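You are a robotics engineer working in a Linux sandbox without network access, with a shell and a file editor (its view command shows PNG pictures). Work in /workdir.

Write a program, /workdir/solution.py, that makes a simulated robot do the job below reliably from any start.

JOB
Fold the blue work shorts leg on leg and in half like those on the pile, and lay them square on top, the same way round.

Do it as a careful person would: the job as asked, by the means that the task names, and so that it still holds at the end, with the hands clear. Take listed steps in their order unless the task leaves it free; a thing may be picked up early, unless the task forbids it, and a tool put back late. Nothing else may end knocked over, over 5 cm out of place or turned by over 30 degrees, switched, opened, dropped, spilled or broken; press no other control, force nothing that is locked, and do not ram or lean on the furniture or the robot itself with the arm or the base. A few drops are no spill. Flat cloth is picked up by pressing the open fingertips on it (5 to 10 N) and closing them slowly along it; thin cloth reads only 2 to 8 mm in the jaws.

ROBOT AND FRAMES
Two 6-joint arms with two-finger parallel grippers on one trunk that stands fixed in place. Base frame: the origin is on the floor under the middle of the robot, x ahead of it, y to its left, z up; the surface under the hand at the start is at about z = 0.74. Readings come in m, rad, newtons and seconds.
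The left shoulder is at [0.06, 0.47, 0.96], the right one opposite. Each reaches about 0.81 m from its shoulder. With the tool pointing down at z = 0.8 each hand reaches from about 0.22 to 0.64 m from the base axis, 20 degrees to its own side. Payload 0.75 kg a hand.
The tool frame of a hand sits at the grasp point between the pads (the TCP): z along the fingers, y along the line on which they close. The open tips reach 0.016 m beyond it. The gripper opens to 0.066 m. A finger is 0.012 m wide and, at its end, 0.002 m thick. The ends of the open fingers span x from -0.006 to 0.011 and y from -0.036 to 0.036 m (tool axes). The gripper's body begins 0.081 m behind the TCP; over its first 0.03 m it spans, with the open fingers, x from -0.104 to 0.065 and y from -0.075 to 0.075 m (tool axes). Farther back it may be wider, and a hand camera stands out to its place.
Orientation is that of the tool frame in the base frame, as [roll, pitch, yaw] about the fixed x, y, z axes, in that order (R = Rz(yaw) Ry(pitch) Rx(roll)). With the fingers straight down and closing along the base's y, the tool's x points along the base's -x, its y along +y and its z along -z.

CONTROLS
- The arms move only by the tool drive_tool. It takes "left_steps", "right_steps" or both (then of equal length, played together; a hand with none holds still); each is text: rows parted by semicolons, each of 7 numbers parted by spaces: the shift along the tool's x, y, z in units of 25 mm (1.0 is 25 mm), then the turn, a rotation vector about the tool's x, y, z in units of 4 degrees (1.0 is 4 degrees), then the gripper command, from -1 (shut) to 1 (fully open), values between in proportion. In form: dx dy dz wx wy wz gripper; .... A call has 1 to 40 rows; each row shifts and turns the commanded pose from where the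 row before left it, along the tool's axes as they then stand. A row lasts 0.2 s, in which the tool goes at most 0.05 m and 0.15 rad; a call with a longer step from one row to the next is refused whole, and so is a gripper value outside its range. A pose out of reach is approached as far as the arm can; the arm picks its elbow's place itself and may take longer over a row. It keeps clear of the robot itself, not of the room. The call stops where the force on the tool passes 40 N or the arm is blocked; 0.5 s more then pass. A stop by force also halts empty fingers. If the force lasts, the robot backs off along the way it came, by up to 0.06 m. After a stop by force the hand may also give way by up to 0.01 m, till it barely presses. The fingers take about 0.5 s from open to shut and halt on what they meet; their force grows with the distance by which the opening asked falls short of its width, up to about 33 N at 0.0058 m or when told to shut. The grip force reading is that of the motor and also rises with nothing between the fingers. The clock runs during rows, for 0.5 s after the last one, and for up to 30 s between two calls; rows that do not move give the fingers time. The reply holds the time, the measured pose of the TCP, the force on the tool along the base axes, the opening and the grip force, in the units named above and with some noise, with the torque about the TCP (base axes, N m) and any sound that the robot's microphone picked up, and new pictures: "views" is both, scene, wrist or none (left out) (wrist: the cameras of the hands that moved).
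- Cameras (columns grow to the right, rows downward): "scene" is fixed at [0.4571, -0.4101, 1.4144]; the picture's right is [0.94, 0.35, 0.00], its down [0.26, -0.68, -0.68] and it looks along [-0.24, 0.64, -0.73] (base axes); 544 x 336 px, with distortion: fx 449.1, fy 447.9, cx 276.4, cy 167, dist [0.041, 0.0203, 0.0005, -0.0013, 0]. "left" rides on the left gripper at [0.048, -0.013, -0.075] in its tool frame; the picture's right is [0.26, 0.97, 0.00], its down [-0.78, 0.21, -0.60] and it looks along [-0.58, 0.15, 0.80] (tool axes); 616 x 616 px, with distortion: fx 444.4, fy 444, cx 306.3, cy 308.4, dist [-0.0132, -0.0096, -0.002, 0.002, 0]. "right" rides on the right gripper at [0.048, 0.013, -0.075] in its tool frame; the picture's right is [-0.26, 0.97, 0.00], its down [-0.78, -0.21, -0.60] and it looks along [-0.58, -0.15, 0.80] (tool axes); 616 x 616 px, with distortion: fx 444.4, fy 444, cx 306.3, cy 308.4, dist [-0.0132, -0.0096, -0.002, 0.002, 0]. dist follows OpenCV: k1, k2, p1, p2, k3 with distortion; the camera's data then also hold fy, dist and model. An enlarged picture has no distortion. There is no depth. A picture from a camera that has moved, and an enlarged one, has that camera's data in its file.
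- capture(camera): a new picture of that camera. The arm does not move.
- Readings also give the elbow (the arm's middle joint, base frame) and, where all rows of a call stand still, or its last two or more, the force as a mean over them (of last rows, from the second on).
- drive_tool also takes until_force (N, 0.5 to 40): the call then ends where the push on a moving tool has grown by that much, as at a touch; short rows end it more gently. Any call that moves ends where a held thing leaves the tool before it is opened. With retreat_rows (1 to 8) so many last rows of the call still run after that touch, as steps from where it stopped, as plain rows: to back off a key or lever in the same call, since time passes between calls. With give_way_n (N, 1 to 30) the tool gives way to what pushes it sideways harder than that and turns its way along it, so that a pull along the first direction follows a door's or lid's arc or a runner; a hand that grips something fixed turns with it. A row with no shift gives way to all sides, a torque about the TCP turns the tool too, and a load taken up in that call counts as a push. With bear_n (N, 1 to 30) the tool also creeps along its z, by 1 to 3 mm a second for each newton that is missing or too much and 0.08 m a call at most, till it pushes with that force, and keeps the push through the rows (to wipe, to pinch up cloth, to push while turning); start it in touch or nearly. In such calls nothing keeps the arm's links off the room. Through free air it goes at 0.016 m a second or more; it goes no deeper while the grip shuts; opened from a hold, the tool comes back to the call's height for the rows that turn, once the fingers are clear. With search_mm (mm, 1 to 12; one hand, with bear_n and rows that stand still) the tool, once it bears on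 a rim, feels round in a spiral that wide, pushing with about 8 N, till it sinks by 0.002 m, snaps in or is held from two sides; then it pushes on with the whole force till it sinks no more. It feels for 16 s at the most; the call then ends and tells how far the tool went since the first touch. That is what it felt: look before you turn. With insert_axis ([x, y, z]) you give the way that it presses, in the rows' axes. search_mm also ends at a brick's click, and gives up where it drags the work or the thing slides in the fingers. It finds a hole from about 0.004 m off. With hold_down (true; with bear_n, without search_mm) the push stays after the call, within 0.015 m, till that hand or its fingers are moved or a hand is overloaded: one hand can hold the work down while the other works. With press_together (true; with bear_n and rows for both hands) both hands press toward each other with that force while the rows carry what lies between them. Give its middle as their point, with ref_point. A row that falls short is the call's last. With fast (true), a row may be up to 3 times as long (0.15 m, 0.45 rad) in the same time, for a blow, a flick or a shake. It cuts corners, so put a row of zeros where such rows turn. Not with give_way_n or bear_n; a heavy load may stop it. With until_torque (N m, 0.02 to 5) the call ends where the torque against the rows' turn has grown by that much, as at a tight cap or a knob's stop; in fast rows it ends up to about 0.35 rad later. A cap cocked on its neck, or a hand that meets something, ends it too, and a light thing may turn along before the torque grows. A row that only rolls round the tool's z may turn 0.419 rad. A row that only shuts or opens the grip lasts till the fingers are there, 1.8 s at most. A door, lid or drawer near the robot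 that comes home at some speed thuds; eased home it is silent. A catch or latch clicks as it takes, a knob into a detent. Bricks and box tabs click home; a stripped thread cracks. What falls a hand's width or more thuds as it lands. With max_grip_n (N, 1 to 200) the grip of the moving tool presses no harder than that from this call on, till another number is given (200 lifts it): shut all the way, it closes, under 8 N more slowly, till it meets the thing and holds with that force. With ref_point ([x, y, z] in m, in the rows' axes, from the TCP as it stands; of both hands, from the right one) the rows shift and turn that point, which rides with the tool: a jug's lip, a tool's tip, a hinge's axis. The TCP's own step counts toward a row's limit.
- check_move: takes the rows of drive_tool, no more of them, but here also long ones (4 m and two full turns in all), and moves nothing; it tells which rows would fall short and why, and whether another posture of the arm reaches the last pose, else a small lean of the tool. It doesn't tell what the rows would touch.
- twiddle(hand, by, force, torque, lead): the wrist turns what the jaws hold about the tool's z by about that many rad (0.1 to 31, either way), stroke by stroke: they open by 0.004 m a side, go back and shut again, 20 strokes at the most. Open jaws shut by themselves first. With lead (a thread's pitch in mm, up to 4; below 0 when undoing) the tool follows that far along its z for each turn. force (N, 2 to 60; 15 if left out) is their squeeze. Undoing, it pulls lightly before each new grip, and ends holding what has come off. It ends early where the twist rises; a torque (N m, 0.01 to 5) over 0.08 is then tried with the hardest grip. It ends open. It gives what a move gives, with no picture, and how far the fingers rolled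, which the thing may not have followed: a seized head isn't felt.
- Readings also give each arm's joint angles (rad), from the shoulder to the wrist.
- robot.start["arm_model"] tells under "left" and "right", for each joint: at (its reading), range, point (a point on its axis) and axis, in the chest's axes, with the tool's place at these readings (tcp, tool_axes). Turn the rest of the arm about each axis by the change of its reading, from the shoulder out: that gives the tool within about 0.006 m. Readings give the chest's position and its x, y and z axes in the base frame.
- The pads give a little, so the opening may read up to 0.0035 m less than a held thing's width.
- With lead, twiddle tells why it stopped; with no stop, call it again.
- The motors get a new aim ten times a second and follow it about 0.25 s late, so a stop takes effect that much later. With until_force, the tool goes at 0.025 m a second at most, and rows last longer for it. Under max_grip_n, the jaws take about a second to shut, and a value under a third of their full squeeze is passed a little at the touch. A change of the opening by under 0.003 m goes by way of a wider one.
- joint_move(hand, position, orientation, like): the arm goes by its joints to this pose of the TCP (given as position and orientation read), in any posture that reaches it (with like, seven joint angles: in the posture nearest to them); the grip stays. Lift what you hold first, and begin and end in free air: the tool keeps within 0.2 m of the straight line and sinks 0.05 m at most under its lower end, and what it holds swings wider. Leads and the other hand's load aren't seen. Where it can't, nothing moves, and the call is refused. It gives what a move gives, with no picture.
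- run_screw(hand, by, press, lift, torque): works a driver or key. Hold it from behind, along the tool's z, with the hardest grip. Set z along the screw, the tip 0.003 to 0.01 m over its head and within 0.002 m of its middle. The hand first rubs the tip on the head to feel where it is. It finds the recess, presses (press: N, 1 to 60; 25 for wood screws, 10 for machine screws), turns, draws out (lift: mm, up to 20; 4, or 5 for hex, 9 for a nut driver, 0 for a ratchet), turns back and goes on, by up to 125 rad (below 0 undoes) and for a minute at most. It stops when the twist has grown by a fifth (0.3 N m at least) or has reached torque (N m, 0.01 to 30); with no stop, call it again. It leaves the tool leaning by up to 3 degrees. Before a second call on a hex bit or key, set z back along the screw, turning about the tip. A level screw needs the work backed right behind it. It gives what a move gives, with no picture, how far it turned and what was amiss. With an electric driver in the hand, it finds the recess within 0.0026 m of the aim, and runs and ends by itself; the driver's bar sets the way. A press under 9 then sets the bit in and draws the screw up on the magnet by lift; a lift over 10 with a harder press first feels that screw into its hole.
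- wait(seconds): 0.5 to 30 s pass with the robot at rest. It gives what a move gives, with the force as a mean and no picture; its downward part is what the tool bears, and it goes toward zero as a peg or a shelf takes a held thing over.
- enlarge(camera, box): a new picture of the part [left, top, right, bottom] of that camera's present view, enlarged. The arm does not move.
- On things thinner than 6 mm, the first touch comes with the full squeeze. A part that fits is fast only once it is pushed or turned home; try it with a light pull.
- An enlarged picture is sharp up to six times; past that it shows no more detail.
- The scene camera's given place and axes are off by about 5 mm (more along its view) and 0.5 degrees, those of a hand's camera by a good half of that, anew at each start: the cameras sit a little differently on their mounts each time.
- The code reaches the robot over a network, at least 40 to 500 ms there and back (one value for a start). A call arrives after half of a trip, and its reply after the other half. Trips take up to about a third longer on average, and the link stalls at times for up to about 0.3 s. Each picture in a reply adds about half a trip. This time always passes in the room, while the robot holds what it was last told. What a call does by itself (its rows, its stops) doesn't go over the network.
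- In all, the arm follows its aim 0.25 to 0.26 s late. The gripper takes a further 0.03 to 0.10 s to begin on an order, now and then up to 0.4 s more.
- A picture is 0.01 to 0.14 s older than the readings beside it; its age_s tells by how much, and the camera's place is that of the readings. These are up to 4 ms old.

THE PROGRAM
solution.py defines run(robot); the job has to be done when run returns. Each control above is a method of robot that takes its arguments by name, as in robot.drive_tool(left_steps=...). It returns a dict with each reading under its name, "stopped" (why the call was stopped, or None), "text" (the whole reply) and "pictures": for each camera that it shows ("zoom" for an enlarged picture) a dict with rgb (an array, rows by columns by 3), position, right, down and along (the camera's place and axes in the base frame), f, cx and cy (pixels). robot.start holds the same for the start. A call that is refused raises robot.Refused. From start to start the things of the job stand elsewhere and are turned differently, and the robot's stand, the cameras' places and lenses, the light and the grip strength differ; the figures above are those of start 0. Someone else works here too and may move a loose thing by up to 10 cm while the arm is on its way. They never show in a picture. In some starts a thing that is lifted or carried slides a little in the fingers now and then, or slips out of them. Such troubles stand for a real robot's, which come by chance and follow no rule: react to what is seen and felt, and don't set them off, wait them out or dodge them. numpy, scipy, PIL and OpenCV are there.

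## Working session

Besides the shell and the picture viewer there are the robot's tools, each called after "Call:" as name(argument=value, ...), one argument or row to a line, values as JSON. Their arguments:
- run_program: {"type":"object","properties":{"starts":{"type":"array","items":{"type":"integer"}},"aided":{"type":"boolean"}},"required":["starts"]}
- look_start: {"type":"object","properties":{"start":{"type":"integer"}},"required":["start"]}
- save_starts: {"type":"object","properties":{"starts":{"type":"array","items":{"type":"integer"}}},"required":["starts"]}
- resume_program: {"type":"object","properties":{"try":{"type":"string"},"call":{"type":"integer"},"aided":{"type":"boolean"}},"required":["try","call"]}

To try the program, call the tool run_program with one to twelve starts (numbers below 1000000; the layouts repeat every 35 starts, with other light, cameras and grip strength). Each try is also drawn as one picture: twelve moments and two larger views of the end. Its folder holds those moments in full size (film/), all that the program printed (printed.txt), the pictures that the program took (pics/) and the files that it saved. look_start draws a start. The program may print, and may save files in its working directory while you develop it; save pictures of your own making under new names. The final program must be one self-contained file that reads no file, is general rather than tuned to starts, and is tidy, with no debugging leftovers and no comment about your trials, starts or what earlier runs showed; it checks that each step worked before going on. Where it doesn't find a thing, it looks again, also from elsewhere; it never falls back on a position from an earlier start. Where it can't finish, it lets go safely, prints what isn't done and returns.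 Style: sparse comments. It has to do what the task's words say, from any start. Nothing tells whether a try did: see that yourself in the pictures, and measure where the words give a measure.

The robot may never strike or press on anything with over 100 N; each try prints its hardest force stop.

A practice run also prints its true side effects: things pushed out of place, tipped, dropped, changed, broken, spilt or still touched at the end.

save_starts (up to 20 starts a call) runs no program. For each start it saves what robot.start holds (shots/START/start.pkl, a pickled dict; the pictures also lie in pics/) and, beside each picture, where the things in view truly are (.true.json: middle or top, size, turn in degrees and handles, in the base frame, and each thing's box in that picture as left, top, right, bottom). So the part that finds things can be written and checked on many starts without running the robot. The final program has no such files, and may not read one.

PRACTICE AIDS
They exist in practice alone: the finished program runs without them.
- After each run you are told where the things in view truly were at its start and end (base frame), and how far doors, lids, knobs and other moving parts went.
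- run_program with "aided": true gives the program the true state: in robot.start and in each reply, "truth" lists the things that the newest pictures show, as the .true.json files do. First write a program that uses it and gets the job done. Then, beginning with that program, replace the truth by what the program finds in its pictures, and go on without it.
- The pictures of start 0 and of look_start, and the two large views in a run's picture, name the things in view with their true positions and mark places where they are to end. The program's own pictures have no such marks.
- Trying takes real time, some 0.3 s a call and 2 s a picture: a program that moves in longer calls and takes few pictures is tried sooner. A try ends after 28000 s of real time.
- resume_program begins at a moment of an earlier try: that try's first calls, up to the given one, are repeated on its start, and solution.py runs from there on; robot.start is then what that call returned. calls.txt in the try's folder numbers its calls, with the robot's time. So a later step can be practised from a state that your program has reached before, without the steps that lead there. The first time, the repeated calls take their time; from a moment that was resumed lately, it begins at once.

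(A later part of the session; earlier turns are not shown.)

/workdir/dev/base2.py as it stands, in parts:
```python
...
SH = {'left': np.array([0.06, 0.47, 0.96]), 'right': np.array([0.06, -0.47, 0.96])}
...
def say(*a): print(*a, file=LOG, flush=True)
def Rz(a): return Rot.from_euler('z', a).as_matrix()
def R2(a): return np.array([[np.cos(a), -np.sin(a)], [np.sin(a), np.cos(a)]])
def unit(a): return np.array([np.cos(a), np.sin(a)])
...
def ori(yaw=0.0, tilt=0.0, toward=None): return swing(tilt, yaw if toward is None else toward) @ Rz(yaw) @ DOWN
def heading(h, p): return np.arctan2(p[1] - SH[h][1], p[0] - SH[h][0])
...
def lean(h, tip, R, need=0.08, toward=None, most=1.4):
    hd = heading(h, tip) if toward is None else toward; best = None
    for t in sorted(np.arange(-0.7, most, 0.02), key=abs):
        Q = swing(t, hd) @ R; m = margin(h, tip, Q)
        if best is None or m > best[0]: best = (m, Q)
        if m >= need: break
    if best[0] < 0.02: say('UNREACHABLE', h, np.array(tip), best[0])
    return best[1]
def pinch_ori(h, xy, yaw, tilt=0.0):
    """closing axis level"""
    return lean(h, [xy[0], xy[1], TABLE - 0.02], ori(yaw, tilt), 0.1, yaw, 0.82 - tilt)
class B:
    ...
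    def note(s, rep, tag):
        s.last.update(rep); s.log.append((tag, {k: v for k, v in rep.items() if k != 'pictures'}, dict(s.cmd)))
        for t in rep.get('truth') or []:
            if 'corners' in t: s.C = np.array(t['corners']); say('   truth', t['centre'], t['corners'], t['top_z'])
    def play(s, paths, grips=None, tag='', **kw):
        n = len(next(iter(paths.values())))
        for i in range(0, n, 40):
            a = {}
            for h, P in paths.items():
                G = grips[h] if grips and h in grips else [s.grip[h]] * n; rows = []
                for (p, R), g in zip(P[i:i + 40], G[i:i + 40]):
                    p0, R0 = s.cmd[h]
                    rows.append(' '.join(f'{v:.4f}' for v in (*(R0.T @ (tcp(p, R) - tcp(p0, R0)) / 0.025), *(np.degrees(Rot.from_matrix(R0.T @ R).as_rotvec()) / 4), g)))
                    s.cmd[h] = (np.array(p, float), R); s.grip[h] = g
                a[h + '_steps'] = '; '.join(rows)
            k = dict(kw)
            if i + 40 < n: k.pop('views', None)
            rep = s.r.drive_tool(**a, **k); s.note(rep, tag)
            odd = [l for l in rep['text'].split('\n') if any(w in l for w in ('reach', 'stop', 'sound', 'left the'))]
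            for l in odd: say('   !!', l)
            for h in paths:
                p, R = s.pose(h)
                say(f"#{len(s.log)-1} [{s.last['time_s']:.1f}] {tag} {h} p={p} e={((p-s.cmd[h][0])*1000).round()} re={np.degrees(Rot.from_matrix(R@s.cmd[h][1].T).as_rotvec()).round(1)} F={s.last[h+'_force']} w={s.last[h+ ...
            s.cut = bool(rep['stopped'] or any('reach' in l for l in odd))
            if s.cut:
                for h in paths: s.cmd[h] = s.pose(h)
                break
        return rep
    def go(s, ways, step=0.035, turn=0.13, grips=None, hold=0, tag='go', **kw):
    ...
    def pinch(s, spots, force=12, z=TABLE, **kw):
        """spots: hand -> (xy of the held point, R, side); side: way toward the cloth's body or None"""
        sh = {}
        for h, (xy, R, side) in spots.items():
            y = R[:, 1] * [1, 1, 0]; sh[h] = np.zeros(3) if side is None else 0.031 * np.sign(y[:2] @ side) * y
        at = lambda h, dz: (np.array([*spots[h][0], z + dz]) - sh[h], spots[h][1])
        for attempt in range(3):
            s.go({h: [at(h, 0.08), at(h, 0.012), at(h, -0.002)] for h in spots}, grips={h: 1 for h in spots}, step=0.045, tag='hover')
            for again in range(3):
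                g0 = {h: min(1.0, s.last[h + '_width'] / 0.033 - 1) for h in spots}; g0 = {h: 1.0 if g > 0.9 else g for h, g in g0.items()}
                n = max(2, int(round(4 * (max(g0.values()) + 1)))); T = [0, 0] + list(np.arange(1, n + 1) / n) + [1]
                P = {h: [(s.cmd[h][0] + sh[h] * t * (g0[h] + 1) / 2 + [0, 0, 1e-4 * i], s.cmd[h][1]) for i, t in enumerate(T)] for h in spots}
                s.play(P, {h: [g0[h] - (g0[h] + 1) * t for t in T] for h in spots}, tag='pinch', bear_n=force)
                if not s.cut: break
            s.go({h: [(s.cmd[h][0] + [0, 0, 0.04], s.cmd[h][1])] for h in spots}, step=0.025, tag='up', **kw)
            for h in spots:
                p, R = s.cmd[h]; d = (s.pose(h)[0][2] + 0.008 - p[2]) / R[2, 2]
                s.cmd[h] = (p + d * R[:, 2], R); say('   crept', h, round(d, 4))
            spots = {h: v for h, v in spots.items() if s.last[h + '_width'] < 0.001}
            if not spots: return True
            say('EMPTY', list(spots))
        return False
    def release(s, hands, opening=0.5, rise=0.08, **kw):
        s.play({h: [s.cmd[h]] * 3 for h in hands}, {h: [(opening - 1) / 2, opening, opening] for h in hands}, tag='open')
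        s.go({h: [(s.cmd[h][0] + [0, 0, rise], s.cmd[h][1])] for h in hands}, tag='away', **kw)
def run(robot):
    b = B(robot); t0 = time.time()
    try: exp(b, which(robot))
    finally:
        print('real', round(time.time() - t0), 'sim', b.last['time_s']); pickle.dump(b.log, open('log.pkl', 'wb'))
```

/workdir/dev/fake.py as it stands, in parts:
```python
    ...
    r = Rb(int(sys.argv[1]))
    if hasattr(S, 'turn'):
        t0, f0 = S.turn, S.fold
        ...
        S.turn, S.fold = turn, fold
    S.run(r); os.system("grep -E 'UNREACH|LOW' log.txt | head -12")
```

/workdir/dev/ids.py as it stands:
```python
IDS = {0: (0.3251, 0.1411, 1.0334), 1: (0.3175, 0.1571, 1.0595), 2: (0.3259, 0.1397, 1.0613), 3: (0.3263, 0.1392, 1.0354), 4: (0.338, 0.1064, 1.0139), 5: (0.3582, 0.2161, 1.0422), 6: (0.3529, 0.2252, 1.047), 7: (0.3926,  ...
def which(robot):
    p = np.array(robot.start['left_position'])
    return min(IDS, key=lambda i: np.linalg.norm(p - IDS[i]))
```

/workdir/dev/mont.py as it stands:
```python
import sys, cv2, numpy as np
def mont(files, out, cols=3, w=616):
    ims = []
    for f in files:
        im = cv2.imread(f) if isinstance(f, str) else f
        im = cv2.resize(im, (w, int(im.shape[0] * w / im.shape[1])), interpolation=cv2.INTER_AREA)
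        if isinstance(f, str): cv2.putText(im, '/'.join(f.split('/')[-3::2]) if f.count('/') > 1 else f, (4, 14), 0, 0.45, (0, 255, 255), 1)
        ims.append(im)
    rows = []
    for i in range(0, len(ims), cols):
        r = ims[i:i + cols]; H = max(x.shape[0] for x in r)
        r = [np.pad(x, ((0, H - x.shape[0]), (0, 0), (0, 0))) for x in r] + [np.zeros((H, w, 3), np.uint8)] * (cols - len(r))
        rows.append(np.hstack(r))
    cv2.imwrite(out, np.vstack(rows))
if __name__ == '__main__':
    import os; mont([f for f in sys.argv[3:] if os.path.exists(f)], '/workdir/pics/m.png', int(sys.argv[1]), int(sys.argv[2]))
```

```bash
cd /workdir; cut -c1-190 runs/009_start11/log.txt | head -70; for s in 11 20 24 31 1 5 17 7 34 32; do echo == $s; grep -E "^#.* (up|pinch) |EMPTY|!!" runs/009_start$s/log.txt | sed -E 's/p=.*F=/F=/' | awk '{printf "%s | ", $0}' | sed -E 's/\[[0-9.]+\] //g; s/F=\[[^]]*\] //g; s/ g=[0-9.]+//g' | cut -c1-900; echo; done
```

```text
   truth [0.418, -0.06, 0.743] [[0.18, -0.377, 0.746], [0.659, -0.255, 0.75], [0.66, 0.138, 0.746], [0.18, 0.257, 0.746]] 0.757
   truth [0.418, -0.06, 0.743] [[0.18, -0.377, 0.746], [0.659, -0.255, 0.75], [0.66, 0.138, 0.746], [0.18, 0.257, 0.746]] 0.757
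#1 [2.0] go left p=[0.268 0.139 0.894] e=[-1. -1. -6.] re=[ 1.   0.7 -0.5] F=[3.2, -5.8, -1.1] w=0.0661 g=0.1
#1 [2.0] go right p=[ 0.579 -0.188  0.904] e=[-1.  2.  4.] re=[ 0.3 -0.2 -0.2] F=[-10.0, -5.5, -1.7] w=0.0659 g=0.0
   truth [0.418, -0.06, 0.742] [[0.18, -0.377, 0.746], [0.659, -0.255, 0.75], [0.66, 0.138, 0.746], [0.18, 0.257, 0.746]] 0.757
#2 [3.8] hover left p=[0.252 0.158 0.746] e=[ 4. -5.  8.] re=[-0.8 -0.4 -0. ] F=[0.6, -1.4, 2.2] w=0.0661 g=0.2
#2 [3.8] hover right p=[ 0.594 -0.215  0.746] e=[2. 4. 8.] re=[ 0.5 -0.4 -0. ] F=[1.9, 1.9, 2.2] w=0.0659 g=0.0
   truth [0.421, -0.059, 0.743] [[0.194, -0.38, 0.743], [0.632, -0.231, 0.75], [0.659, 0.139, 0.745], [0.197, 0.184, 0.751]] 0.768
#3 [6.8] pinch left p=[0.271 0.134 0.744] e=[ 2. -6.  5.] re=[-1.4 -0.6 -0.4] F=[-4.7, 7.2, 14.8] w=0.0035 g=32.8
#3 [6.8] pinch right p=[ 0.593 -0.194  0.742] e=[14. -4.  3.] re=[ 0.5 -1.9 -0.2] F=[-7.2, -7.6, 13.4] w=0.0068 g=14.3
   truth [0.42, -0.058, 0.744] [[0.193, -0.38, 0.743], [0.618, -0.227, 0.75], [0.66, 0.139, 0.745], [0.192, 0.189, 0.749]] 0.779
#4 [8.1] up left p=[0.267 0.142 0.762] e=[ -3.   2. -17.] re=[ 0.7  0.8 -0.3] F=[1.1, -1.3, -4.0] w=0.0031 g=33.0
#4 [8.1] up right p=[ 0.578 -0.193  0.743] e=[ -2.  -3. -36.] re=[-0.8  1.3  0.2] F=[9.2, 5.1, -4.0] w=0.0061 g=13.1
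   crept left 0.009
   crept right 0.0277
   truth [0.446, -0.009, 0.749] [[0.497, -0.26, 0.75], [0.702, 0.062, 0.745], [0.436, 0.287, 0.747], [0.141, -0.235, 0.744]] 0.789
#5 [11.5] turn left p=[0.497 0.237 0.769] e=[-3. -5.  4.] re=[-0.8  0.1  0.2] F=[-7.7, 2.8, 1.2] w=0.0035 g=32.7
#5 [11.5] turn right p=[ 0.483 -0.212  0.763] e=[-3. -2. -2.] re=[-0.7  1.3  0.4] F=[8.0, 5.9, -1.4] w=0.0042 g=5.4
   truth [0.456, 0.021, 0.75] [[0.212, -0.145, 0.742], [0.669, -0.069, 0.747], [0.637, 0.265, 0.747], [0.136, -0.115, 0.745]] 0.79
#6 [14.3] turn left p=[0.65  0.197 0.772] e=[-0. -3.  7.] re=[-0.9  0.2  0.7] F=[1.9, -1.5, 1.9] w=0.0035 g=32.7
#6 [14.3] turn right p=[ 0.321 -0.115  0.766] e=[ 1. -5.  1.] re=[-1.1  0.2  0.2] F=[2.7, 3.4, -2.1] w=0.0042 g=5.9
   truth [0.457, 0.022, 0.749] [[0.212, -0.143, 0.742], [0.669, -0.069, 0.747], [0.637, 0.266, 0.75], [0.137, -0.113, 0.745]] 0.786
#7 [15.4] go left p=[0.651 0.197 0.755] e=[ 1. -3. 10.] re=[-1.  -0.1  0.4] F=[-2.9, 1.0, 3.7] w=0.0035 g=32.7
#7 [15.4] go right p=[ 0.325 -0.109  0.763] e=[ 5.  1. 18.] re=[ 0.5 -1.   0.2] F=[2.2, 1.0, 2.8] w=0.0041 g=5.8
   truth [0.455, 0.021, 0.748] [[0.225, -0.148, 0.742], [0.669, -0.069, 0.747], [0.66, 0.275, 0.746], [0.137, -0.113, 0.744]] 0.783
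#8 [17.3] open left p=[0.652 0.198 0.754] e=[ 2. -2.  9.] re=[-0.9 -0.3  0.2] F=[2.3, -0.3, 5.7] w=0.0488 g=0.0
#8 [17.3] open right p=[ 0.323 -0.109  0.76 ] e=[ 3.  1. 15.] re=[ 0.2 -0.8  0.2] F=[0.5, 0.3, 2.3] w=0.0491 g=0.0
   truth [0.455, 0.022, 0.748] [[0.212, -0.143, 0.742], [0.669, -0.069, 0.747], [0.658, 0.277, 0.745], [0.137, -0.113, 0.744]] 0.78
#9 [18.7] away left p=[0.643 0.202 0.797] e=[ -7.   2. -28.] re=[0.2 2.5 0.3] F=[0.4, 0.2, -2.8] w=0.0494 g=0.0
#9 [18.7] away right p=[ 0.318 -0.116  0.822] e=[-2. -6. -3.] re=[-1.6  0.5  0. ] F=[-0.5, -0.7, -3.9] w=0.0491 g=0.1
   truth [0.455, 0.022, 0.748] [[0.212, -0.143, 0.742], [0.669, -0.069, 0.747], [0.658, 0.277, 0.745], [0.137, -0.113, 0.744]] 0.78
#10 [22.3] look left p=[0.364 0.2   1.068] e=[  4.   0. -12.] re=[0.6 1.3 0. ] F=[-0.2, -0.4, -3.3] w=0.0659 g=0.0
#10 [22.3] look right p=[ 0.356 -0.2    1.092] e=[-4. -0. 12.] re=[ 0.2 -0.6 -0.2] F=[-6.6, -6.2, -4.7] w=0.0658 g=0.0
FLAT [ 0.419 -0.012] -154.61857751565074
UNREACHABLE left [ 0.68  -0.176  0.72 ] -2.46142003045831
   LOW MARGIN left [0.467 0.075 1.02 ] -0.36250249333562995
   LOW MARGIN left [0.493 0.043 1.005] -0.5354371657044141
   LOW MARGIN left [0.52  0.012 0.99 ] -0.7286231445825428
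   LOW MARGIN left [ 0.546 -0.019  0.975] -0.9454144162931319
   LOW MARGIN left [ 0.573 -0.051  0.96 ] -1.188713048995966
   LOW MARGIN left [ 0.6   -0.082  0.945] -1.4608258381471693
   LOW MARGIN left [ 0.626 -0.113  0.93 ] -1.7633664355294818
   LOW MARGIN left [ 0.653 -0.145  0.915] -2.0972087322213735
   LOW MARGIN left [ 0.68  -0.176  0.9  ] -2.4624899409440237
   truth [0.455, 0.022, 0.748] [[0.212, -0.143, 0.742], [0.669, -0.069, 0.747], [0.658, 0.277, 0.745], [0.137, -0.113, 0.744]] 0.78
   !! left hand out of reach, approached as far as the arm can: row 4 (row 4: the arm is stretched; short by 0.019 m and 0.052 rad)
#11 [24.7] go left p=[0.455 0.087 1.03 ] e=[-225.  263.  130.] re=[38.9 15.9 43. ] F=[0.2, -0.7, 2.4] w=0.0659 g=0.0
#11 [24.7] go right p=[ 0.355 -0.212  1.024] e=[ 10.  29. 124.] re=[-0.5  8.9 45.6] F=[7.3, 5.6, 2.8] w=0.0658 g=0.0
   LOW MARGIN left [0.48  0.058 1.016] -0.4510228980916173
   LOW MARGIN left [0.505 0.029 1.001] -0.6199770032826166
   LOW MARGIN left [ 0.53  -0.001  0.987] -0.8085735442078832
   LOW MARGIN left [ 0.555 -0.03   0.972] -1.0193466033607377
   LOW MARGIN left [ 0.58  -0.059  0.958] -1.2544296122306862
   LOW MARGIN left [ 0.605 -0.088  0.943] -1.5154670041751237
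   LOW MARGIN left [ 0.63  -0.118  0.929] -1.8035587443451049
   LOW MARGIN left [ 0.655 -0.147  0.914] -2.119239498629257
   LOW MARGIN left [ 0.68  -0.176  0.9  ] -2.4624899409440237
   truth [0.455, 0.022, 0.748] [[0.212, -0.143, 0.742], [0.669, -0.069, 0.747], [0.658, 0.277, 0.745], [0.137, -0.113, 0.744]] 0.78
   !! left hand out of reach, approached as far as the arm can: row 1 (row 1: the arm is stretched; short by 0.037 m and 0.105 rad)
#12 [25.7] go left p=[0.456 0.085 1.03 ] e=[-224.  261.  130.] re=[38.2 15.8 42.5] F=[-2.5, 1.8, -0.5] w=0.0659 g=0.1
#12 [25.7] go right p=[ 0.354 -0.215  1.011] e=[  9.  26. 111.] re=[-0.5  8.3 40.7] F=[6.4, 5.8, 2.6] w=0.0658 g=0.2
   LOW MARGIN left [0.481 0.058 1.009] -0.4245758027366406
   LOW MARGIN left [0.507 0.032 0.988] -0.5738183781880177
   LOW MARGIN left [0.532 0.005 0.967] -0.7465188143536237
   LOW MARGIN left [ 0.558 -0.022  0.946] -0.9442704103660025
   LOW MARGIN left [ 0.583 -0.049  0.925] -1.168273032649558
   LOW MARGIN left [ 0.608 -0.075  0.904] -1.4192934804066146
   LOW MARGIN left [ 0.634 -0.102  0.883] -1.6976534578320521
   LOW MARGIN left [ 0.659 -0.129  0.862] -2.0032425885828915
   LOW MARGIN left [ 0.684 -0.156  0.841] -2.3355513929559035
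== 11
#3 pinch left w=0.0035 | #3 pinch right w=0.0068 | #4 up left w=0.0031 | #4 up right w=0.0061 |    !! left hand out of reach, approached as far as the arm can: row 4 (row 4: the arm is stretched; short by 0.019 m and 0.052 rad) |    !! left hand out of reach, approached as far as the arm can: row 1 (row 1: the arm is stretched; short by 0.037 m and 0.105 rad) |    !! left hand out of reach, approached as far as the arm can: row 1 (row 1: the arm is stretched; short by 0.037 m and 0.087 rad) |    !! left hand out of reach, approached as far as the arm can: row 1 (row 1: the arm is stretched; short by 0.032 m and 0.07 rad) | #15 pinch left w=0.0002 | #15 pinch right w=0.0001 | #16 up left w=0.0002 | #16 up right w=0.0001 | EMPTY ['left', 'right'] |    !! left hand out of reach, approached as far as the arm can: row 2 (row 2: the arm is stretched; short by 0.039 m and 0.087 rad) |    !! lef

== 20
#3 pinch left w=0.0034 | #3 pinch right w=0.0031 | #4 up left w=0.0034 | #4 up right w=0.0031 |    !! left hand out of reach, approached as far as the arm can: row 2 (row 2: joint 2 at its end (1 is at the shoulder); short by 0.0 m and 0.0 rad) | #13 pinch left w=0.0659 | #13 pinch right w=0.0664 |    !! left hand out of reach, approached as far as the arm can: row 1 (row 1: joint 2 at its end (1 is at the shoulder); short by 0.0 m and 0.0 rad) | #14 pinch left w=0.0659 | #14 pinch right w=0.0664 |    !! left hand out of reach, approached as far as the arm can: row 1 (row 1: joint 2 at its end (1 is at the shoulder); short by 0.0 m and 0.0 rad) | #15 pinch left w=0.0659 | #15 pinch right w=0.0664 | #16 up left w=0.0018 | #16 up right w=0.0 | EMPTY ['right'] | #18 pinch right w=0.0 | #19 up right w=0.0 | EMPTY ['right'] | #21 pinch right w=0.0 | #22 up right w=0.0 | EMPTY ['right']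 |    !

== 24
#3 pinch left w=0.0054 | #3 pinch right w=0.003 | #4 up left w=0.005 | #4 up right w=0.003 |    !! right hand out of reach, approached as far as the arm can: row 9 (row 9: the arm is stretched; short by 0.033 m and 0.07 rad) |    !! right hand out of reach, approached as far as the arm can: row 1 (row 1: the arm is stretched; short by 0.031 m and 0.07 rad) |    !! right hand out of reach, approached as far as the arm can: row 1 (row 1: the arm is stretched; short by 0.013 m and 0.017 rad) |    !! right hand out of reach, approached as far as the arm can: row 2 (row 2: joint 2 at its end (1 is at the shoulder); short by 0.031 m and 0.017 rad) |    !! right hand out of reach, approached as far as the arm can: row 1 (row 1: joint 2 at its end (1 is at the shoulder); short by 0.0 m and 0.0 rad) | #15 pinch left w=0.0656 | #15 pinch right w=0.0662 |    !! right hand out of reach, approached a

== 31
#3 pinch left w=0.0054 | #3 pinch right w=0.0041 | #4 up left w=0.0035 | #4 up right w=0.0033 |    !! left hand out of reach, approached as far as the arm can: row 4 (row 4: joint 2 at its end (1 is at the shoulder); short by 0.023 m and 0.0 rad) |    !! left hand out of reach, approached as far as the arm can: row 1 (row 1: joint 2 at its end (1 is at the shoulder); short by 0.039 m and 0.0 rad) |    !! left hand out of reach, approached as far as the arm can: row 1 (row 1: joint 2 at its end (1 is at the shoulder); short by 0.0 m and 0.0 rad) | #14 pinch left w=0.0662 | #14 pinch right w=0.0655 |    !! left hand out of reach, approached as far as the arm can: row 1 (row 1: joint 2 at its end (1 is at the shoulder); short by 0.0 m and 0.0 rad) | #15 pinch left w=0.0662 | #15 pinch right w=0.0655 |    !! left hand out of reach, approached as far as the arm can: row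 1 (row 1: joint 2 at i

== 1
#3 pinch left w=0.0033 | #3 pinch right w=0.007 | #4 up left w=0.0033 | #4 up right w=0.0064 |    !! stops so far: 1, the hardest at 53 N |    !! stopped in row 4 (left hand): the force on the tool passed its limit at 53 N (the readings are from after the stop); the commanded pose is now the measured one | #13 pinch left w=0.0574 | #13 pinch right w=0.0497 |    !! stops so far: 2, the hardest at 53 N |    !! stopped in row 4 (left hand): the force on the tool passed its limit at 44 N (the readings are from after the stop); the commanded pose is now the measured one | #14 pinch left w=0.0543 | #14 pinch right w=0.0352 |    !! stops so far: 3, the hardest at 53 N |    !! stopped in row 4 (left hand): the force on the tool passed its limit at 52 N (the readings are from after the stop); the commanded pose is now the measured one | #15 pinch left w=0.0461 | #15 pinch right w=0.0235 |    !! s

== 5
#3 pinch left w=0.005 | #3 pinch right w=0.0034 | #4 up left w=0.0046 | #4 up right w=0.0034 |    !! left hand out of reach, approached as far as the arm can: row 4 (row 4: the arm would meet the robot's body; short by 0.008 m and 0.0 rad) |    !! left hand out of reach, approached as far as the arm can: row 1 (row 1: the arm would meet the robot's body; short by 0.037 m and 0.0 rad) | #14 pinch left w=0.0001 | #14 pinch right w=0.0 | #15 up left w=0.0001 | #15 up right w=0.0 | EMPTY ['left', 'right'] | #17 pinch left w=0.0 | #17 pinch right w=0.0 | #18 up left w=0.0 | #18 up right w=0.0 | EMPTY ['left', 'right'] | #20 pinch left w=0.0002 | #20 pinch right w=0.0 | #21 up left w=0.0002 | #21 up right w=0.0 | EMPTY ['left', 'right'] |    !! right hand out of reach, approached as far as the arm can: row 10 (row 10: joint 2 at its end (1 is at the shoulder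); short by 0.027 m and 0.105 rad) |

== 17
#3 pinch left w=0.0035 | #3 pinch right w=0.0032 | #4 up left w=0.0035 | #4 up right w=0.0032 |    !! stops so far: 1, the hardest at 41 N |    !! stopped in row 4 (left hand): the force on the tool passed its limit at 41 N (the readings are from after the stop); the commanded pose is now the measured one | #13 pinch left w=0.0559 | #13 pinch right w=0.0499 |    !! stops so far: 2, the hardest at 47 N |    !! stopped in row 4 (left hand): the force on the tool passed its limit at 47 N (the readings are from after the stop); the commanded pose is now the measured one | #14 pinch left w=0.044 | #14 pinch right w=0.0361 |    !! stops so far: 3, the hardest at 47 N |    !! stopped in row 4 (left hand): the force on the tool passed its limit at 46 N (the readings are from after the stop); the commanded pose is now the measured one | #15 pinch left w=0.0404 | #15 pinch right w=0.0198 |    !! s

== 7
#3 pinch left w=0.0 | #3 pinch right w=0.0033 | #4 up left w=0.0 | #4 up right w=0.0021 | EMPTY ['left'] | #6 pinch left w=0.0019 | #7 up left w=0.0019 |    !! right hand out of reach, approached as far as the arm can: row 8 (row 8: the arm is stretched; short by 0.034 m and 0.07 rad) |    !! right hand out of reach, approached as far as the arm can: row 1 (row 1: the arm is stretched; short by 0.04 m and 0.087 rad) |    !! right hand out of reach, approached as far as the arm can: row 2 (row 2: the arm is stretched; short by 0.038 m and 0.052 rad) |    !! right hand out of reach, approached as far as the arm can: row 1 (row 1: the arm is stretched; short by 0.021 m and 0.017 rad) |    !! right hand out of reach, approached as far as the arm can: row 1 (row 1: joint 2 at its end (1 is at the shoulder); short by 0.0 m and 0.0 rad) | #18 pinch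 left w=0.066 | #18 pinch right w=0.0657 |    !

== 34
#3 pinch left w=0.0036 | #3 pinch right w=0.0049 | #4 up left w=0.0036 | #4 up right w=0.0044 |    !! left hand out of reach, approached as far as the arm can: row 10 (row 10: joint 2 at its end (1 is at the shoulder); short by 0.035 m and 0.087 rad) |    !! left hand out of reach, approached as far as the arm can: row 1 (row 1: joint 2 at its end (1 is at the shoulder); short by 0.039 m and 0.087 rad) |    !! left hand out of reach, approached as far as the arm can: row 1 (row 1: joint 2 at its end (1 is at the shoulder); short by 0.01 m and 0.0 rad) |    !! left hand out of reach, approached as far as the arm can: row 1 (row 1: joint 2 at its end (1 is at the shoulder); short by 0.013 m and 0.0 rad) |    !! left hand out of reach, approached as far as the arm can: row 1 (row 1: joint 2 at its end (1 is at the shoulder); short by 0.0 m and 0.0 rad) | #15 pinch left w=0.0657 | #15 pinch 

== 32
#3 pinch left w=0.0034 | #3 pinch right w=0.0059 | #4 up left w=0.0034 | #4 up right w=0.0036 | #13 pinch left w=0.0 | #13 pinch right w=0.0021 | #14 up left w=0.0 | #14 up right w=0.0021 | EMPTY ['left'] | #16 pinch left w=0.0 | #17 up left w=0.0 | EMPTY ['left'] | #19 pinch left w=0.0 | #20 up left w=0.0 | EMPTY ['left'] | #29 pinch right w=0.0035 | #30 up right w=0.0035 | 
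```

View /workdir/runs/009_start32/film.png

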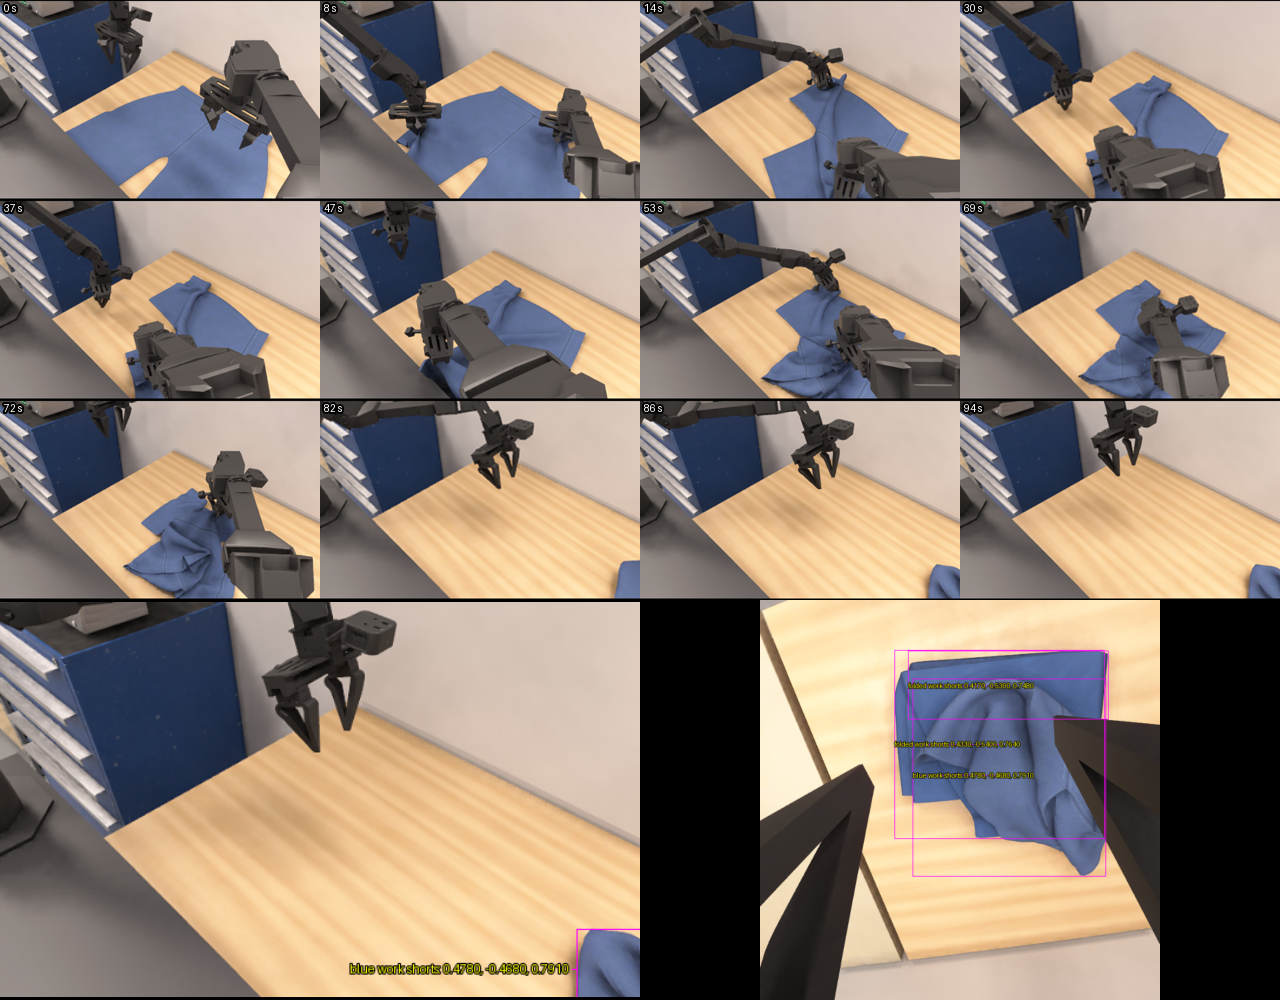

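```bash
cd /workdir; ls runs/009_start11/pics | grep png | head -12 | tr '\n' ' '; python3 dev/mont.py 4 450 $(for s in 11 20 24 31 5; do ls runs/009_start$s/pics/*_scene.png | sed -n 2,5p; done)
```

```text
000_left.png 000_right.png 000_scene.png 005_scene.png 006_scene.png 007_scene.png 011_left.png 011_right.png 011_scene.png 018_left.png 018_right.png 018_scene.png 
```

View /workdir/pics/m.png

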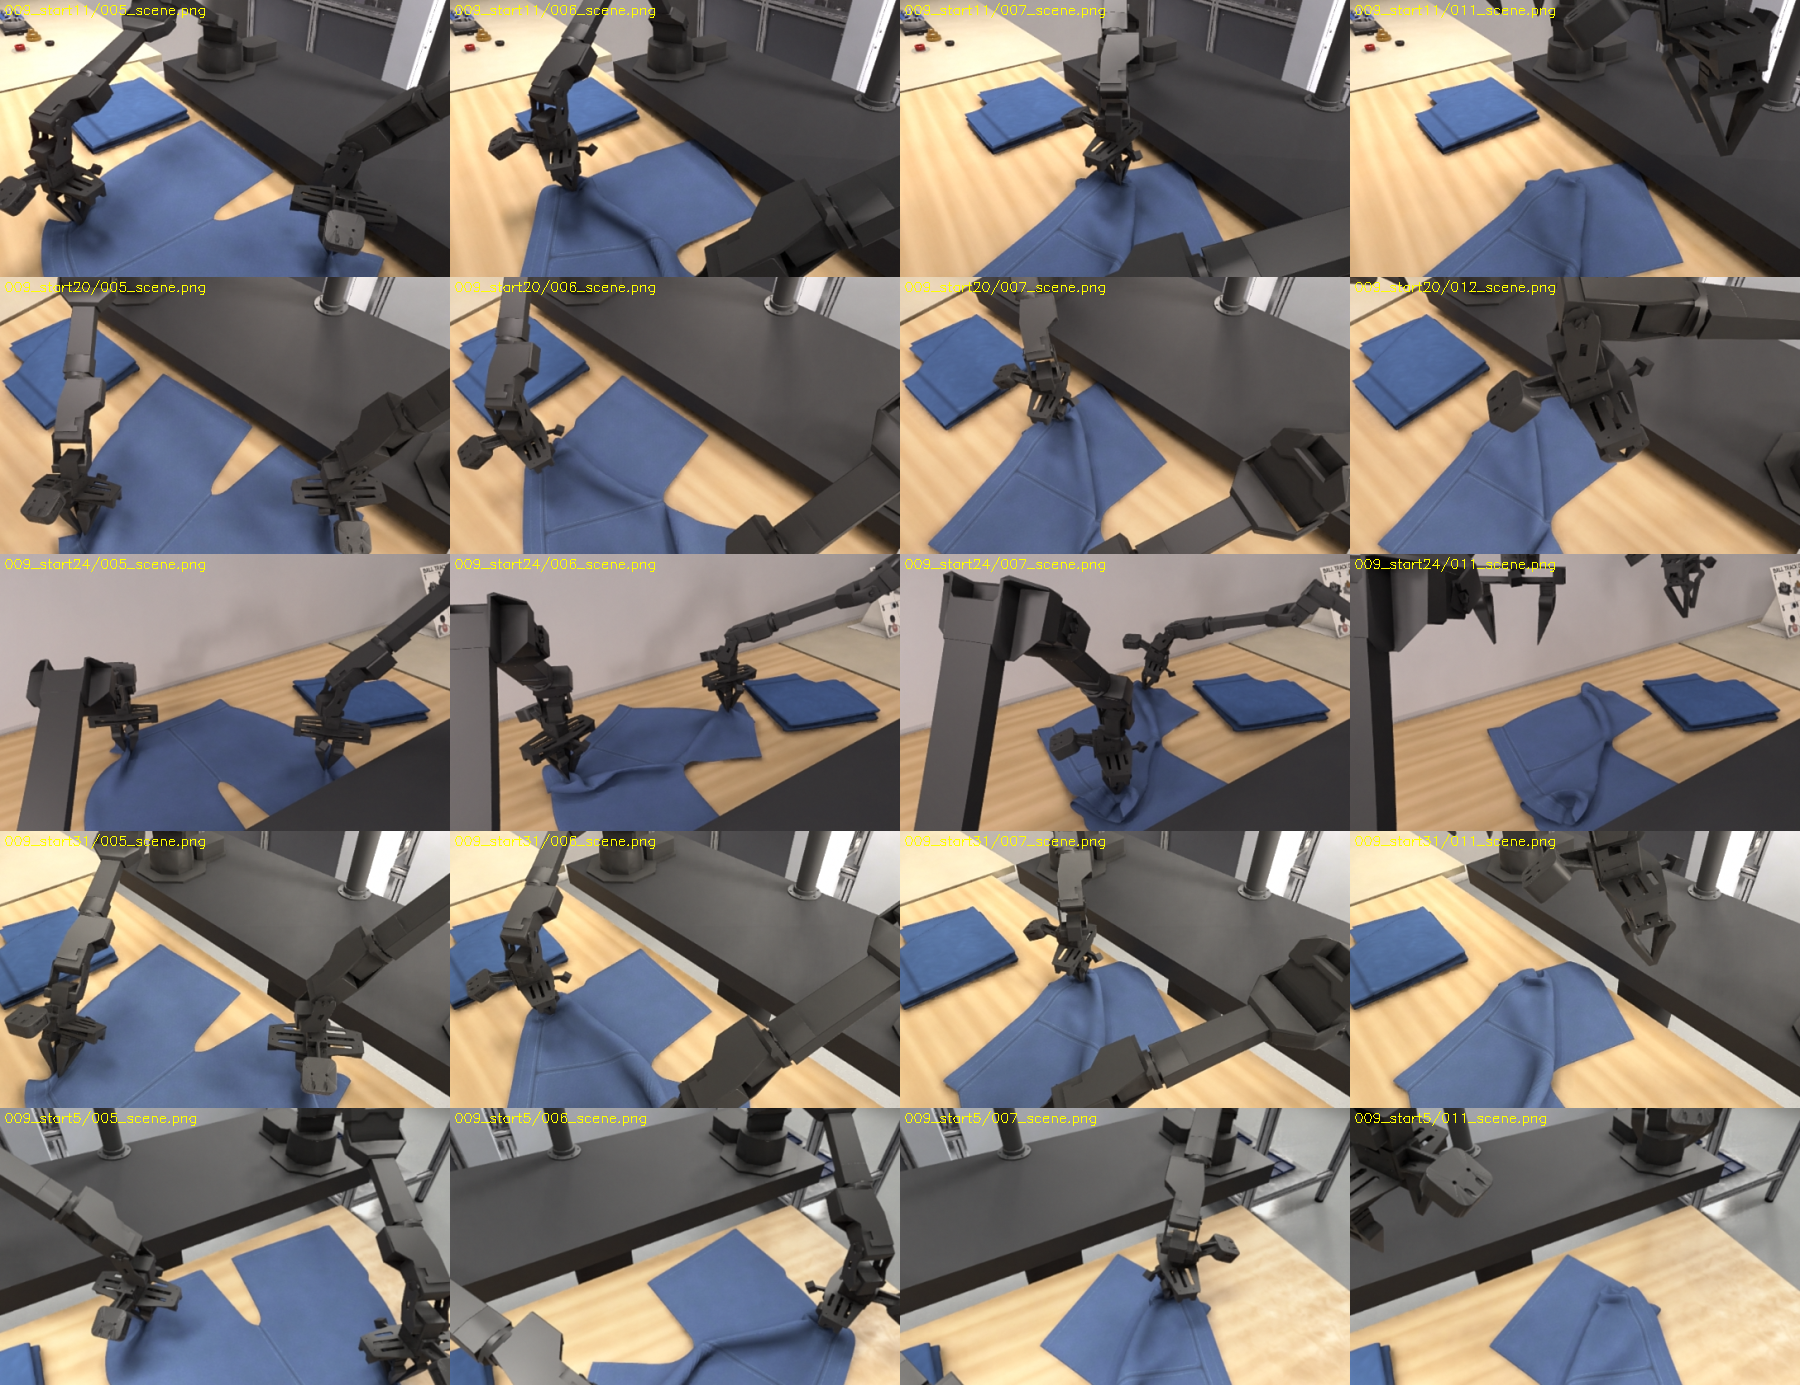

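```bash
cd /workdir; python3 - <<'E'
s=open('dev/base2.py').read()
s=s.replace("""            for l in odd: say('   !!', l)""","""            for l in odd: say('   !!', l[:150])""")
s=s.replace("""    if best[0] < 0.02: say('UNREACHABLE', h, np.array(tip), best[0])""","""    if best[0] < 0.02: say('UNREACHABLE', h, np.array(tip), best[0])
    if best[0] < -0.1: raise Quit(f'unreachable {h} {tip}')""")
s=s.replace("def Rz(a)","class Quit(Exception): pass\ndef Rz(a)",1)
s=s.replace("""    try: exp(b, which(robot))
""","""    try: exp(b, which(robot))
    except Quit as e: print('QUIT', e)
""")
s=s.replace("""            say('EMPTY', list(spots))
        return False""","""            say('EMPTY', list(spots))
        raise Quit('empty')""")
s=s.replace("""            if 'corners' in t: s.C = np.array(t['corners']); say('   truth', t['centre'], t['corners'], t['top_z'])""","""            if 'corners' in t:
                s.C = np.array(t['corners']); s.mid = np.array(t['centre'])
                if tag in ('look', 'end', 'away', 'pull'): say('   truth', t['centre'], s.C[:, :2].tolist(), t['top_z'])""")
open('dev/base2.py','w').write(s)
E
cat > dev/e7.py <<'E'
PLAN = {20: (1, 0.28, 0.0, 0), 24: (1, 0.22, 0.0, 0), 5: (1, 0.28, 0.2, 0), 31: (1, 0.33, 0.1, 0), 1: (1, 0.28, 0.1, 1), 32: (1, 0.22, 0.2, 1), 11: (1, 0.28, 0.1, 0), 34: (-1, 0.28, 0.1, 0), 15: (-1, 0.22, 0.0, 1), 26: (-1, 0.28, 0.1, 0)}
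def look(b, y=0.0, g=1):
    b.go({'left': [([0.30, y + 0.2, 1.1], ori(-0.5, -0.2))], 'right': [([0.30, y - 0.2, 1.1], ori(0.5, -0.2))]}, grips={'left': g, 'right': g}, step=0.047, views='both', tag='look')
def flat_pose(C):
    P = C[:, :2]; o = np.argsort(P[:, 0]); hem, waist = P[o[:2]].mean(0), P[o[2:]].mean(0); u = waist - hem
    return (hem + waist) / 2, np.arctan2(u[1], u[0])
def shift(b, sg, goal):
    c, a = flat_pose(b.C); h = 'left' if sg > 0 else 'right'; v = sg * unit(a + np.pi / 2)
    p = c - 0.03 * unit(a) + 0.21 * v; R = pinch_ori(h, p, a - sg * 0.0)
    b.go({h: [([*p, 0.88], R)]}, step=0.047); b.pinch({h: (p, R, -v)})
    q = p + goal - c
    b.go({h: [([*p, 0.755], R), ([*q, 0.755], R), ([*q, 0.745], R)]}, step=0.03, tag='shift'); b.release([h]); look(b, 0.05 * sg, -1)
def fold(b, sg, H, rot, sym):
    c, a = flat_pose(b.C); say('FLAT', c, np.degrees(a))
    wh, hh = ('right', 'left') if sg > 0 else ('left', 'right')
    U = {wh: 0.17, hh: -0.165 - 0.02 * sym}; L = {wh: 0.175 - 0.01 * sym, hh: 0.283}
    def spot(h, c, a, q): return c + U[h] * unit(a) - sg * q * L[h] * unit(a + np.pi / 2)
    p0 = {h: spot(h, c, a, 1) for h in SH}; yaw = {hh: a - sg * np.pi / 2, wh: heading(wh, p0[wh]) + sg * 0.15}
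    R0 = {h: pinch_ori(h, p0[h], yaw[h]) for h in SH}
    b.go({h: [([*p0[h], 0.9], R0[h])] for h in SH}, step=0.047, grips={h: 1 for h in SH})
    b.pinch({h: (p0[h], R0[h], None if sym else -U[h] * unit(a)) for h in SH}, views='both')
    a2 = a - sg * rot; c2 = np.array([0.425, -sg * (0.13 - 0.12 * rot)])
    def at(t, q, z):
        o = {}
        for h in SH:
            p = np.array([*spot(h, c + (c2 - c) * t, a + (a2 - a) * t, q), 0.755 + z * L[h]])
            o[h] = (p, lean(h, p, ori(yaw[h] + (a2 - a) * t, 0.3 * (h == hh)), 0.1))
        return o
    W = lambda pts: {h: [p[h] for p in pts] for h in SH}
    k = H / 0.283; lag = {0.22: 0.56, 0.28: 0.37, 0.33: 0.2}[H]
    b.go(W([at(0, 0.9, 0.25), at(0, lag, k)]), step=0.03, views='both', tag='lift')
    b.go(W([at(0.5, lag, k), at(1, lag, k)]), step=0.025, views='both', tag='pull')
    b.go(W([at(1, 0.1, 0.75), at(1, -0.3, 0.55)]), step=0.03, views='both', tag='fold')
    b.go(W([at(1, -0.6, 0.38), at(1, -0.85, 0.2), at(1, -1, 0.08), at(1, -1, 0)]), step=0.03, views='both', tag='fold')
    b.release(SH); look(b)
    return c2, a2
def exp(b, me):
    sg, H, rot, sym = PLAN[me]
    c, a = flat_pose(b.C); goal = np.array([0.425 if c[0] < 0.44 else 0.445, 0.115 * sg])
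    if np.linalg.norm(goal - c) > 0.015: shift(b, sg, goal)
    fold(b, sg, H, rot, sym)
E
python3 - <<'E'
s=open('/workdir/dev/fake.py').read()
i=s.index("    if hasattr(S, 'turn')"); j=s.index("    S.run(r)")
s=s[:i]+"""    if hasattr(S, 'shift'):
        t0 = S.shift
        def shift(b, sg, goal):
            c, a = S.flat_pose(b.C); t0(b, sg, goal); b.C = b.C + [*(goal - c), 0]
        S.shift = shift
"""+s[j:]
open('/workdir/dev/fake.py','w').write(s.replace('head -12','head -4'))
E
cat dev/base2.py dev/ids.py dev/e7.py > solution.py; for s in 20 24 5 31 1 32 11 34 15 26; do echo == $s; python3 dev/fake.py $s; done
```

```text
== 20
real 0 sim 39.8
== 24
real 0 sim 39.4
== 5
UNREACHABLE right [0.626 0.032 0.769] 0.01161178195843271
UNREACHABLE right [0.626 0.032 0.755] -0.0205447879132854
   LOW MARGIN right [0.626 0.032 0.755] -0.0205447879132854
real 0 sim 40.99999999999999
== 31
UNREACHABLE right [0.611 0.04  0.755] 0.0050817703316958784
   LOW MARGIN right [0.611 0.04  0.755] 0.0050817703316958784
real 0 sim 41.599999999999994
== 1
real 0 sim 40.599999999999994
== 32
UNREACHABLE right [0.624 0.023 0.755] 0.014675136464175065
real 0 sim 40.599999999999994
== 11
UNREACHABLE right [0.611 0.04  0.755] 0.0050817703316958784
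   LOW MARGIN right [0.611 0.04  0.755] 0.0050817703316958784
real 0 sim 41.199999999999996
== 34
UNREACHABLE left [ 0.612 -0.039  0.755] 0.005434968793921691
   LOW MARGIN left [ 0.612 -0.039  0.755] 0.005434968793921691
real 0 sim 40.0
== 15
real 0 sim 39.4
== 26
UNREACHABLE left [ 0.612 -0.039  0.755] 0.005434968793922801
   LOW MARGIN left [ 0.612 -0.039  0.755] 0.005434968793922801
real 0 sim 26.599999999999998
```

```bash
cd /workdir; sed -i 's/c2 = np.array(\[0.425, -sg \* (0.13 - 0.12 \* rot)\])/c2 = np.array([0.415, -sg * 0.135])/; s/5: (1, 0.28, 0.2, 0)/5: (1, 0.28, -0.1, 0)/; s/32: (1, 0.22, 0.2, 1)/32: (1, 0.22, 0.0, 1)/; s/34: (-1, 0.28, 0.1, 0)/34: (-1, 0.28, 0.0, 0)/' dev/e7.py
cat dev/base2.py dev/ids.py dev/e7.py > solution.py; for s in 20 24 5 31 1 32 11 34 15 26; do python3 dev/fake.py $s; done
```

```text
real 0 sim 40.199999999999996
real 0 sim 39.8
real 0 sim 40.79999999999999
real 0 sim 41.39999999999999
real 0 sim 40.99999999999999
real 0 sim 40.599999999999994
real 0 sim 41.39999999999999
real 0 sim 40.199999999999996
real 0 sim 40.0
real 0 sim 26.799999999999997
```

Call:
run_program(
  starts=[20,24,5,31,1,32,11,34,15,26],
  aided=true,
)

```text
start 20: the program ran to its end; ended at 43 s after 21 calls; force stops 0; side effects: none; picture: runs/010_start20/film.png
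truly, at the start (base frame, m): blue work shorts middle [0.418, 0.09, 0.743]; folded work shorts middle [0.353, -0.455, 0.764], turned -92.0 degrees; folded work shorts middle [0.333, -0.454, 0.748], turned -95.0 degrees
truly, at the end (base frame, m): blue work shorts middle [0.419, 0.1, 0.743]; folded work shorts middle [0.333, -0.454, 0.748], turned -95.0 degrees; folded work shorts middle [0.353, -0.455, 0.764], turned -92.0 degrees
QUIT empty
real 191 sim 41.8

start 24: the program ran to its end; ended at 38 s after 21 calls; force stops 0; side effects: none; picture: runs/010_start24/film.png
truly, at the start (base frame, m): blue work shorts middle [0.418, 0.09, 0.743]; folded work shorts middle [0.441, -0.443, 0.764], turned -107.0 degrees; folded work shorts middle [0.432, -0.428, 0.748], turned -110.0 degrees
truly, at the end (base frame, m): blue work shorts middle [0.419, 0.1, 0.743]; folded work shorts middle [0.432, -0.428, 0.748], turned -110.0 degrees; folded work shorts middle [0.441, -0.443, 0.764], turned -107.0 degrees
QUIT empty
real 179 sim 37.8

start 5: the program ran to its end; ended at 53 s after 20 calls; force stops 0; side effects: none; picture: runs/010_start5/film.png
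truly, at the start (base frame, m): blue work shorts middle [0.468, 0.09, 0.743]; folded work shorts middle [0.387, -0.465, 0.764], turned -92.0 degrees; folded work shorts middle [0.367, -0.464, 0.748], turned -94.0 degrees
truly, at the end (base frame, m): blue work shorts middle [0.388, 0.046, 0.747]; folded work shorts middle [0.387, -0.465, 0.764], turned -92.0 degrees; folded work shorts middle [0.367, -0.464, 0.748], turned -94.0 degrees
real 384 sim 53.0

start 31: the program ran to its end; ended at 39 s after 19 calls; force stops 0; side effects: none; picture: runs/010_start31/film.png
truly, at the start (base frame, m): blue work shorts middle [0.468, 0.04, 0.743]; folded work shorts middle [0.493, -0.474, 0.764], turned -95.0 degrees; folded work shorts middle [0.473, -0.468, 0.748], turned -97.0 degrees
truly, at the end (base frame, m): blue work shorts middle [0.425, 0.034, 0.747]
real 285 sim 39.3

start 1: the program ran to its end; ended at 43 s after 21 calls; force stops 0; side effects: none; picture: runs/010_start1/film.png
truly, at the start (base frame, m): blue work shorts middle [0.418, -0.01, 0.743]; folded work shorts middle [0.427, -0.535, 0.764], turned -100.0 degrees; folded work shorts middle [0.412, -0.525, 0.748], turned -103.0 degrees
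truly, at the end (base frame, m): blue work shorts middle [0.412, 0.088, 0.743]; folded work shorts middle [0.412, -0.525, 0.748], turned -103.0 degrees
QUIT empty
real 204 sim 42.1

start 32: the program ran to its end; ended at 39 s after 21 calls; force stops 0; side effects: none; picture: runs/010_start32/film.png
truly, at the start (base frame, m): blue work shorts middle [0.418, -0.01, 0.743]; folded work shorts middle [0.433, -0.54, 0.764], turned -99.0 degrees; folded work shorts middle [0.417, -0.53, 0.748], turned -101.0 degrees
truly, at the end (base frame, m): blue work shorts middle [0.41, 0.092, 0.743]; folded work shorts middle [0.433, -0.54, 0.764], turned -99.0 degrees
QUIT empty
real 217 sim 38.4

start 11: the program ran to its end; ended at 40 s after 21 calls; force stops 0; side effects: none; picture: runs/010_start11/film.png
truly, at the start (base frame, m): blue work shorts middle [0.418, -0.06, 0.743]; folded work shorts middle [0.35, -0.556, 0.764], turned -87.0 degrees; folded work shorts middle [0.33, -0.558, 0.748], turned -90.0 degrees
truly, at the end (base frame, m): blue work shorts middle [0.406, 0.096, 0.741]; folded work shorts middle [0.33, -0.558, 0.748], turned -90.0 degrees; folded work shorts middle [0.35, -0.556, 0.764], turned -87.0 degrees
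QUIT empty
real 194 sim 40.0

start 34: the program ran to its end; ended at 41 s after 21 calls; force stops 0; side effects: none; picture: runs/010_start34/film.png
truly, at the start (base frame, m): blue work shorts middle [0.418, -0.06, 0.743]; folded work shorts middle [0.375, -0.577, 0.764], turned -96.0 degrees; folded work shorts middle [0.357, -0.57, 0.748], turned -99.0 degrees
truly, at the end (base frame, m): blue work shorts middle [0.409, -0.102, 0.743]
QUIT empty
real 196 sim 40.7

start 15: the program ran to its end; ended at 46 s after 21 calls; force stops 0; side effects: none; picture: runs/010_start15/film.png
truly, at the start (base frame, m): blue work shorts middle [0.418, -0.06, 0.743]; folded work shorts middle [0.425, -0.578, 0.764], turned -84.0 degrees; folded work shorts middle [0.406, -0.578, 0.748], turned -86.0 degrees
truly, at the end (base frame, m): blue work shorts middle [0.416, -0.097, 0.743]
QUIT empty
real 205 sim 45.1

start 26: the program ran to its end; ended at 22 s after 13 calls; force stops 0; side effects: none; picture: runs/010_start26/film.png
truly, at the start (base frame, m): blue work shorts middle [0.418, -0.11, 0.743]
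truly, at the end (base frame, m): blue work shorts middle [0.418, -0.11, 0.742]
QUIT empty
real 52 sim 21.9
```

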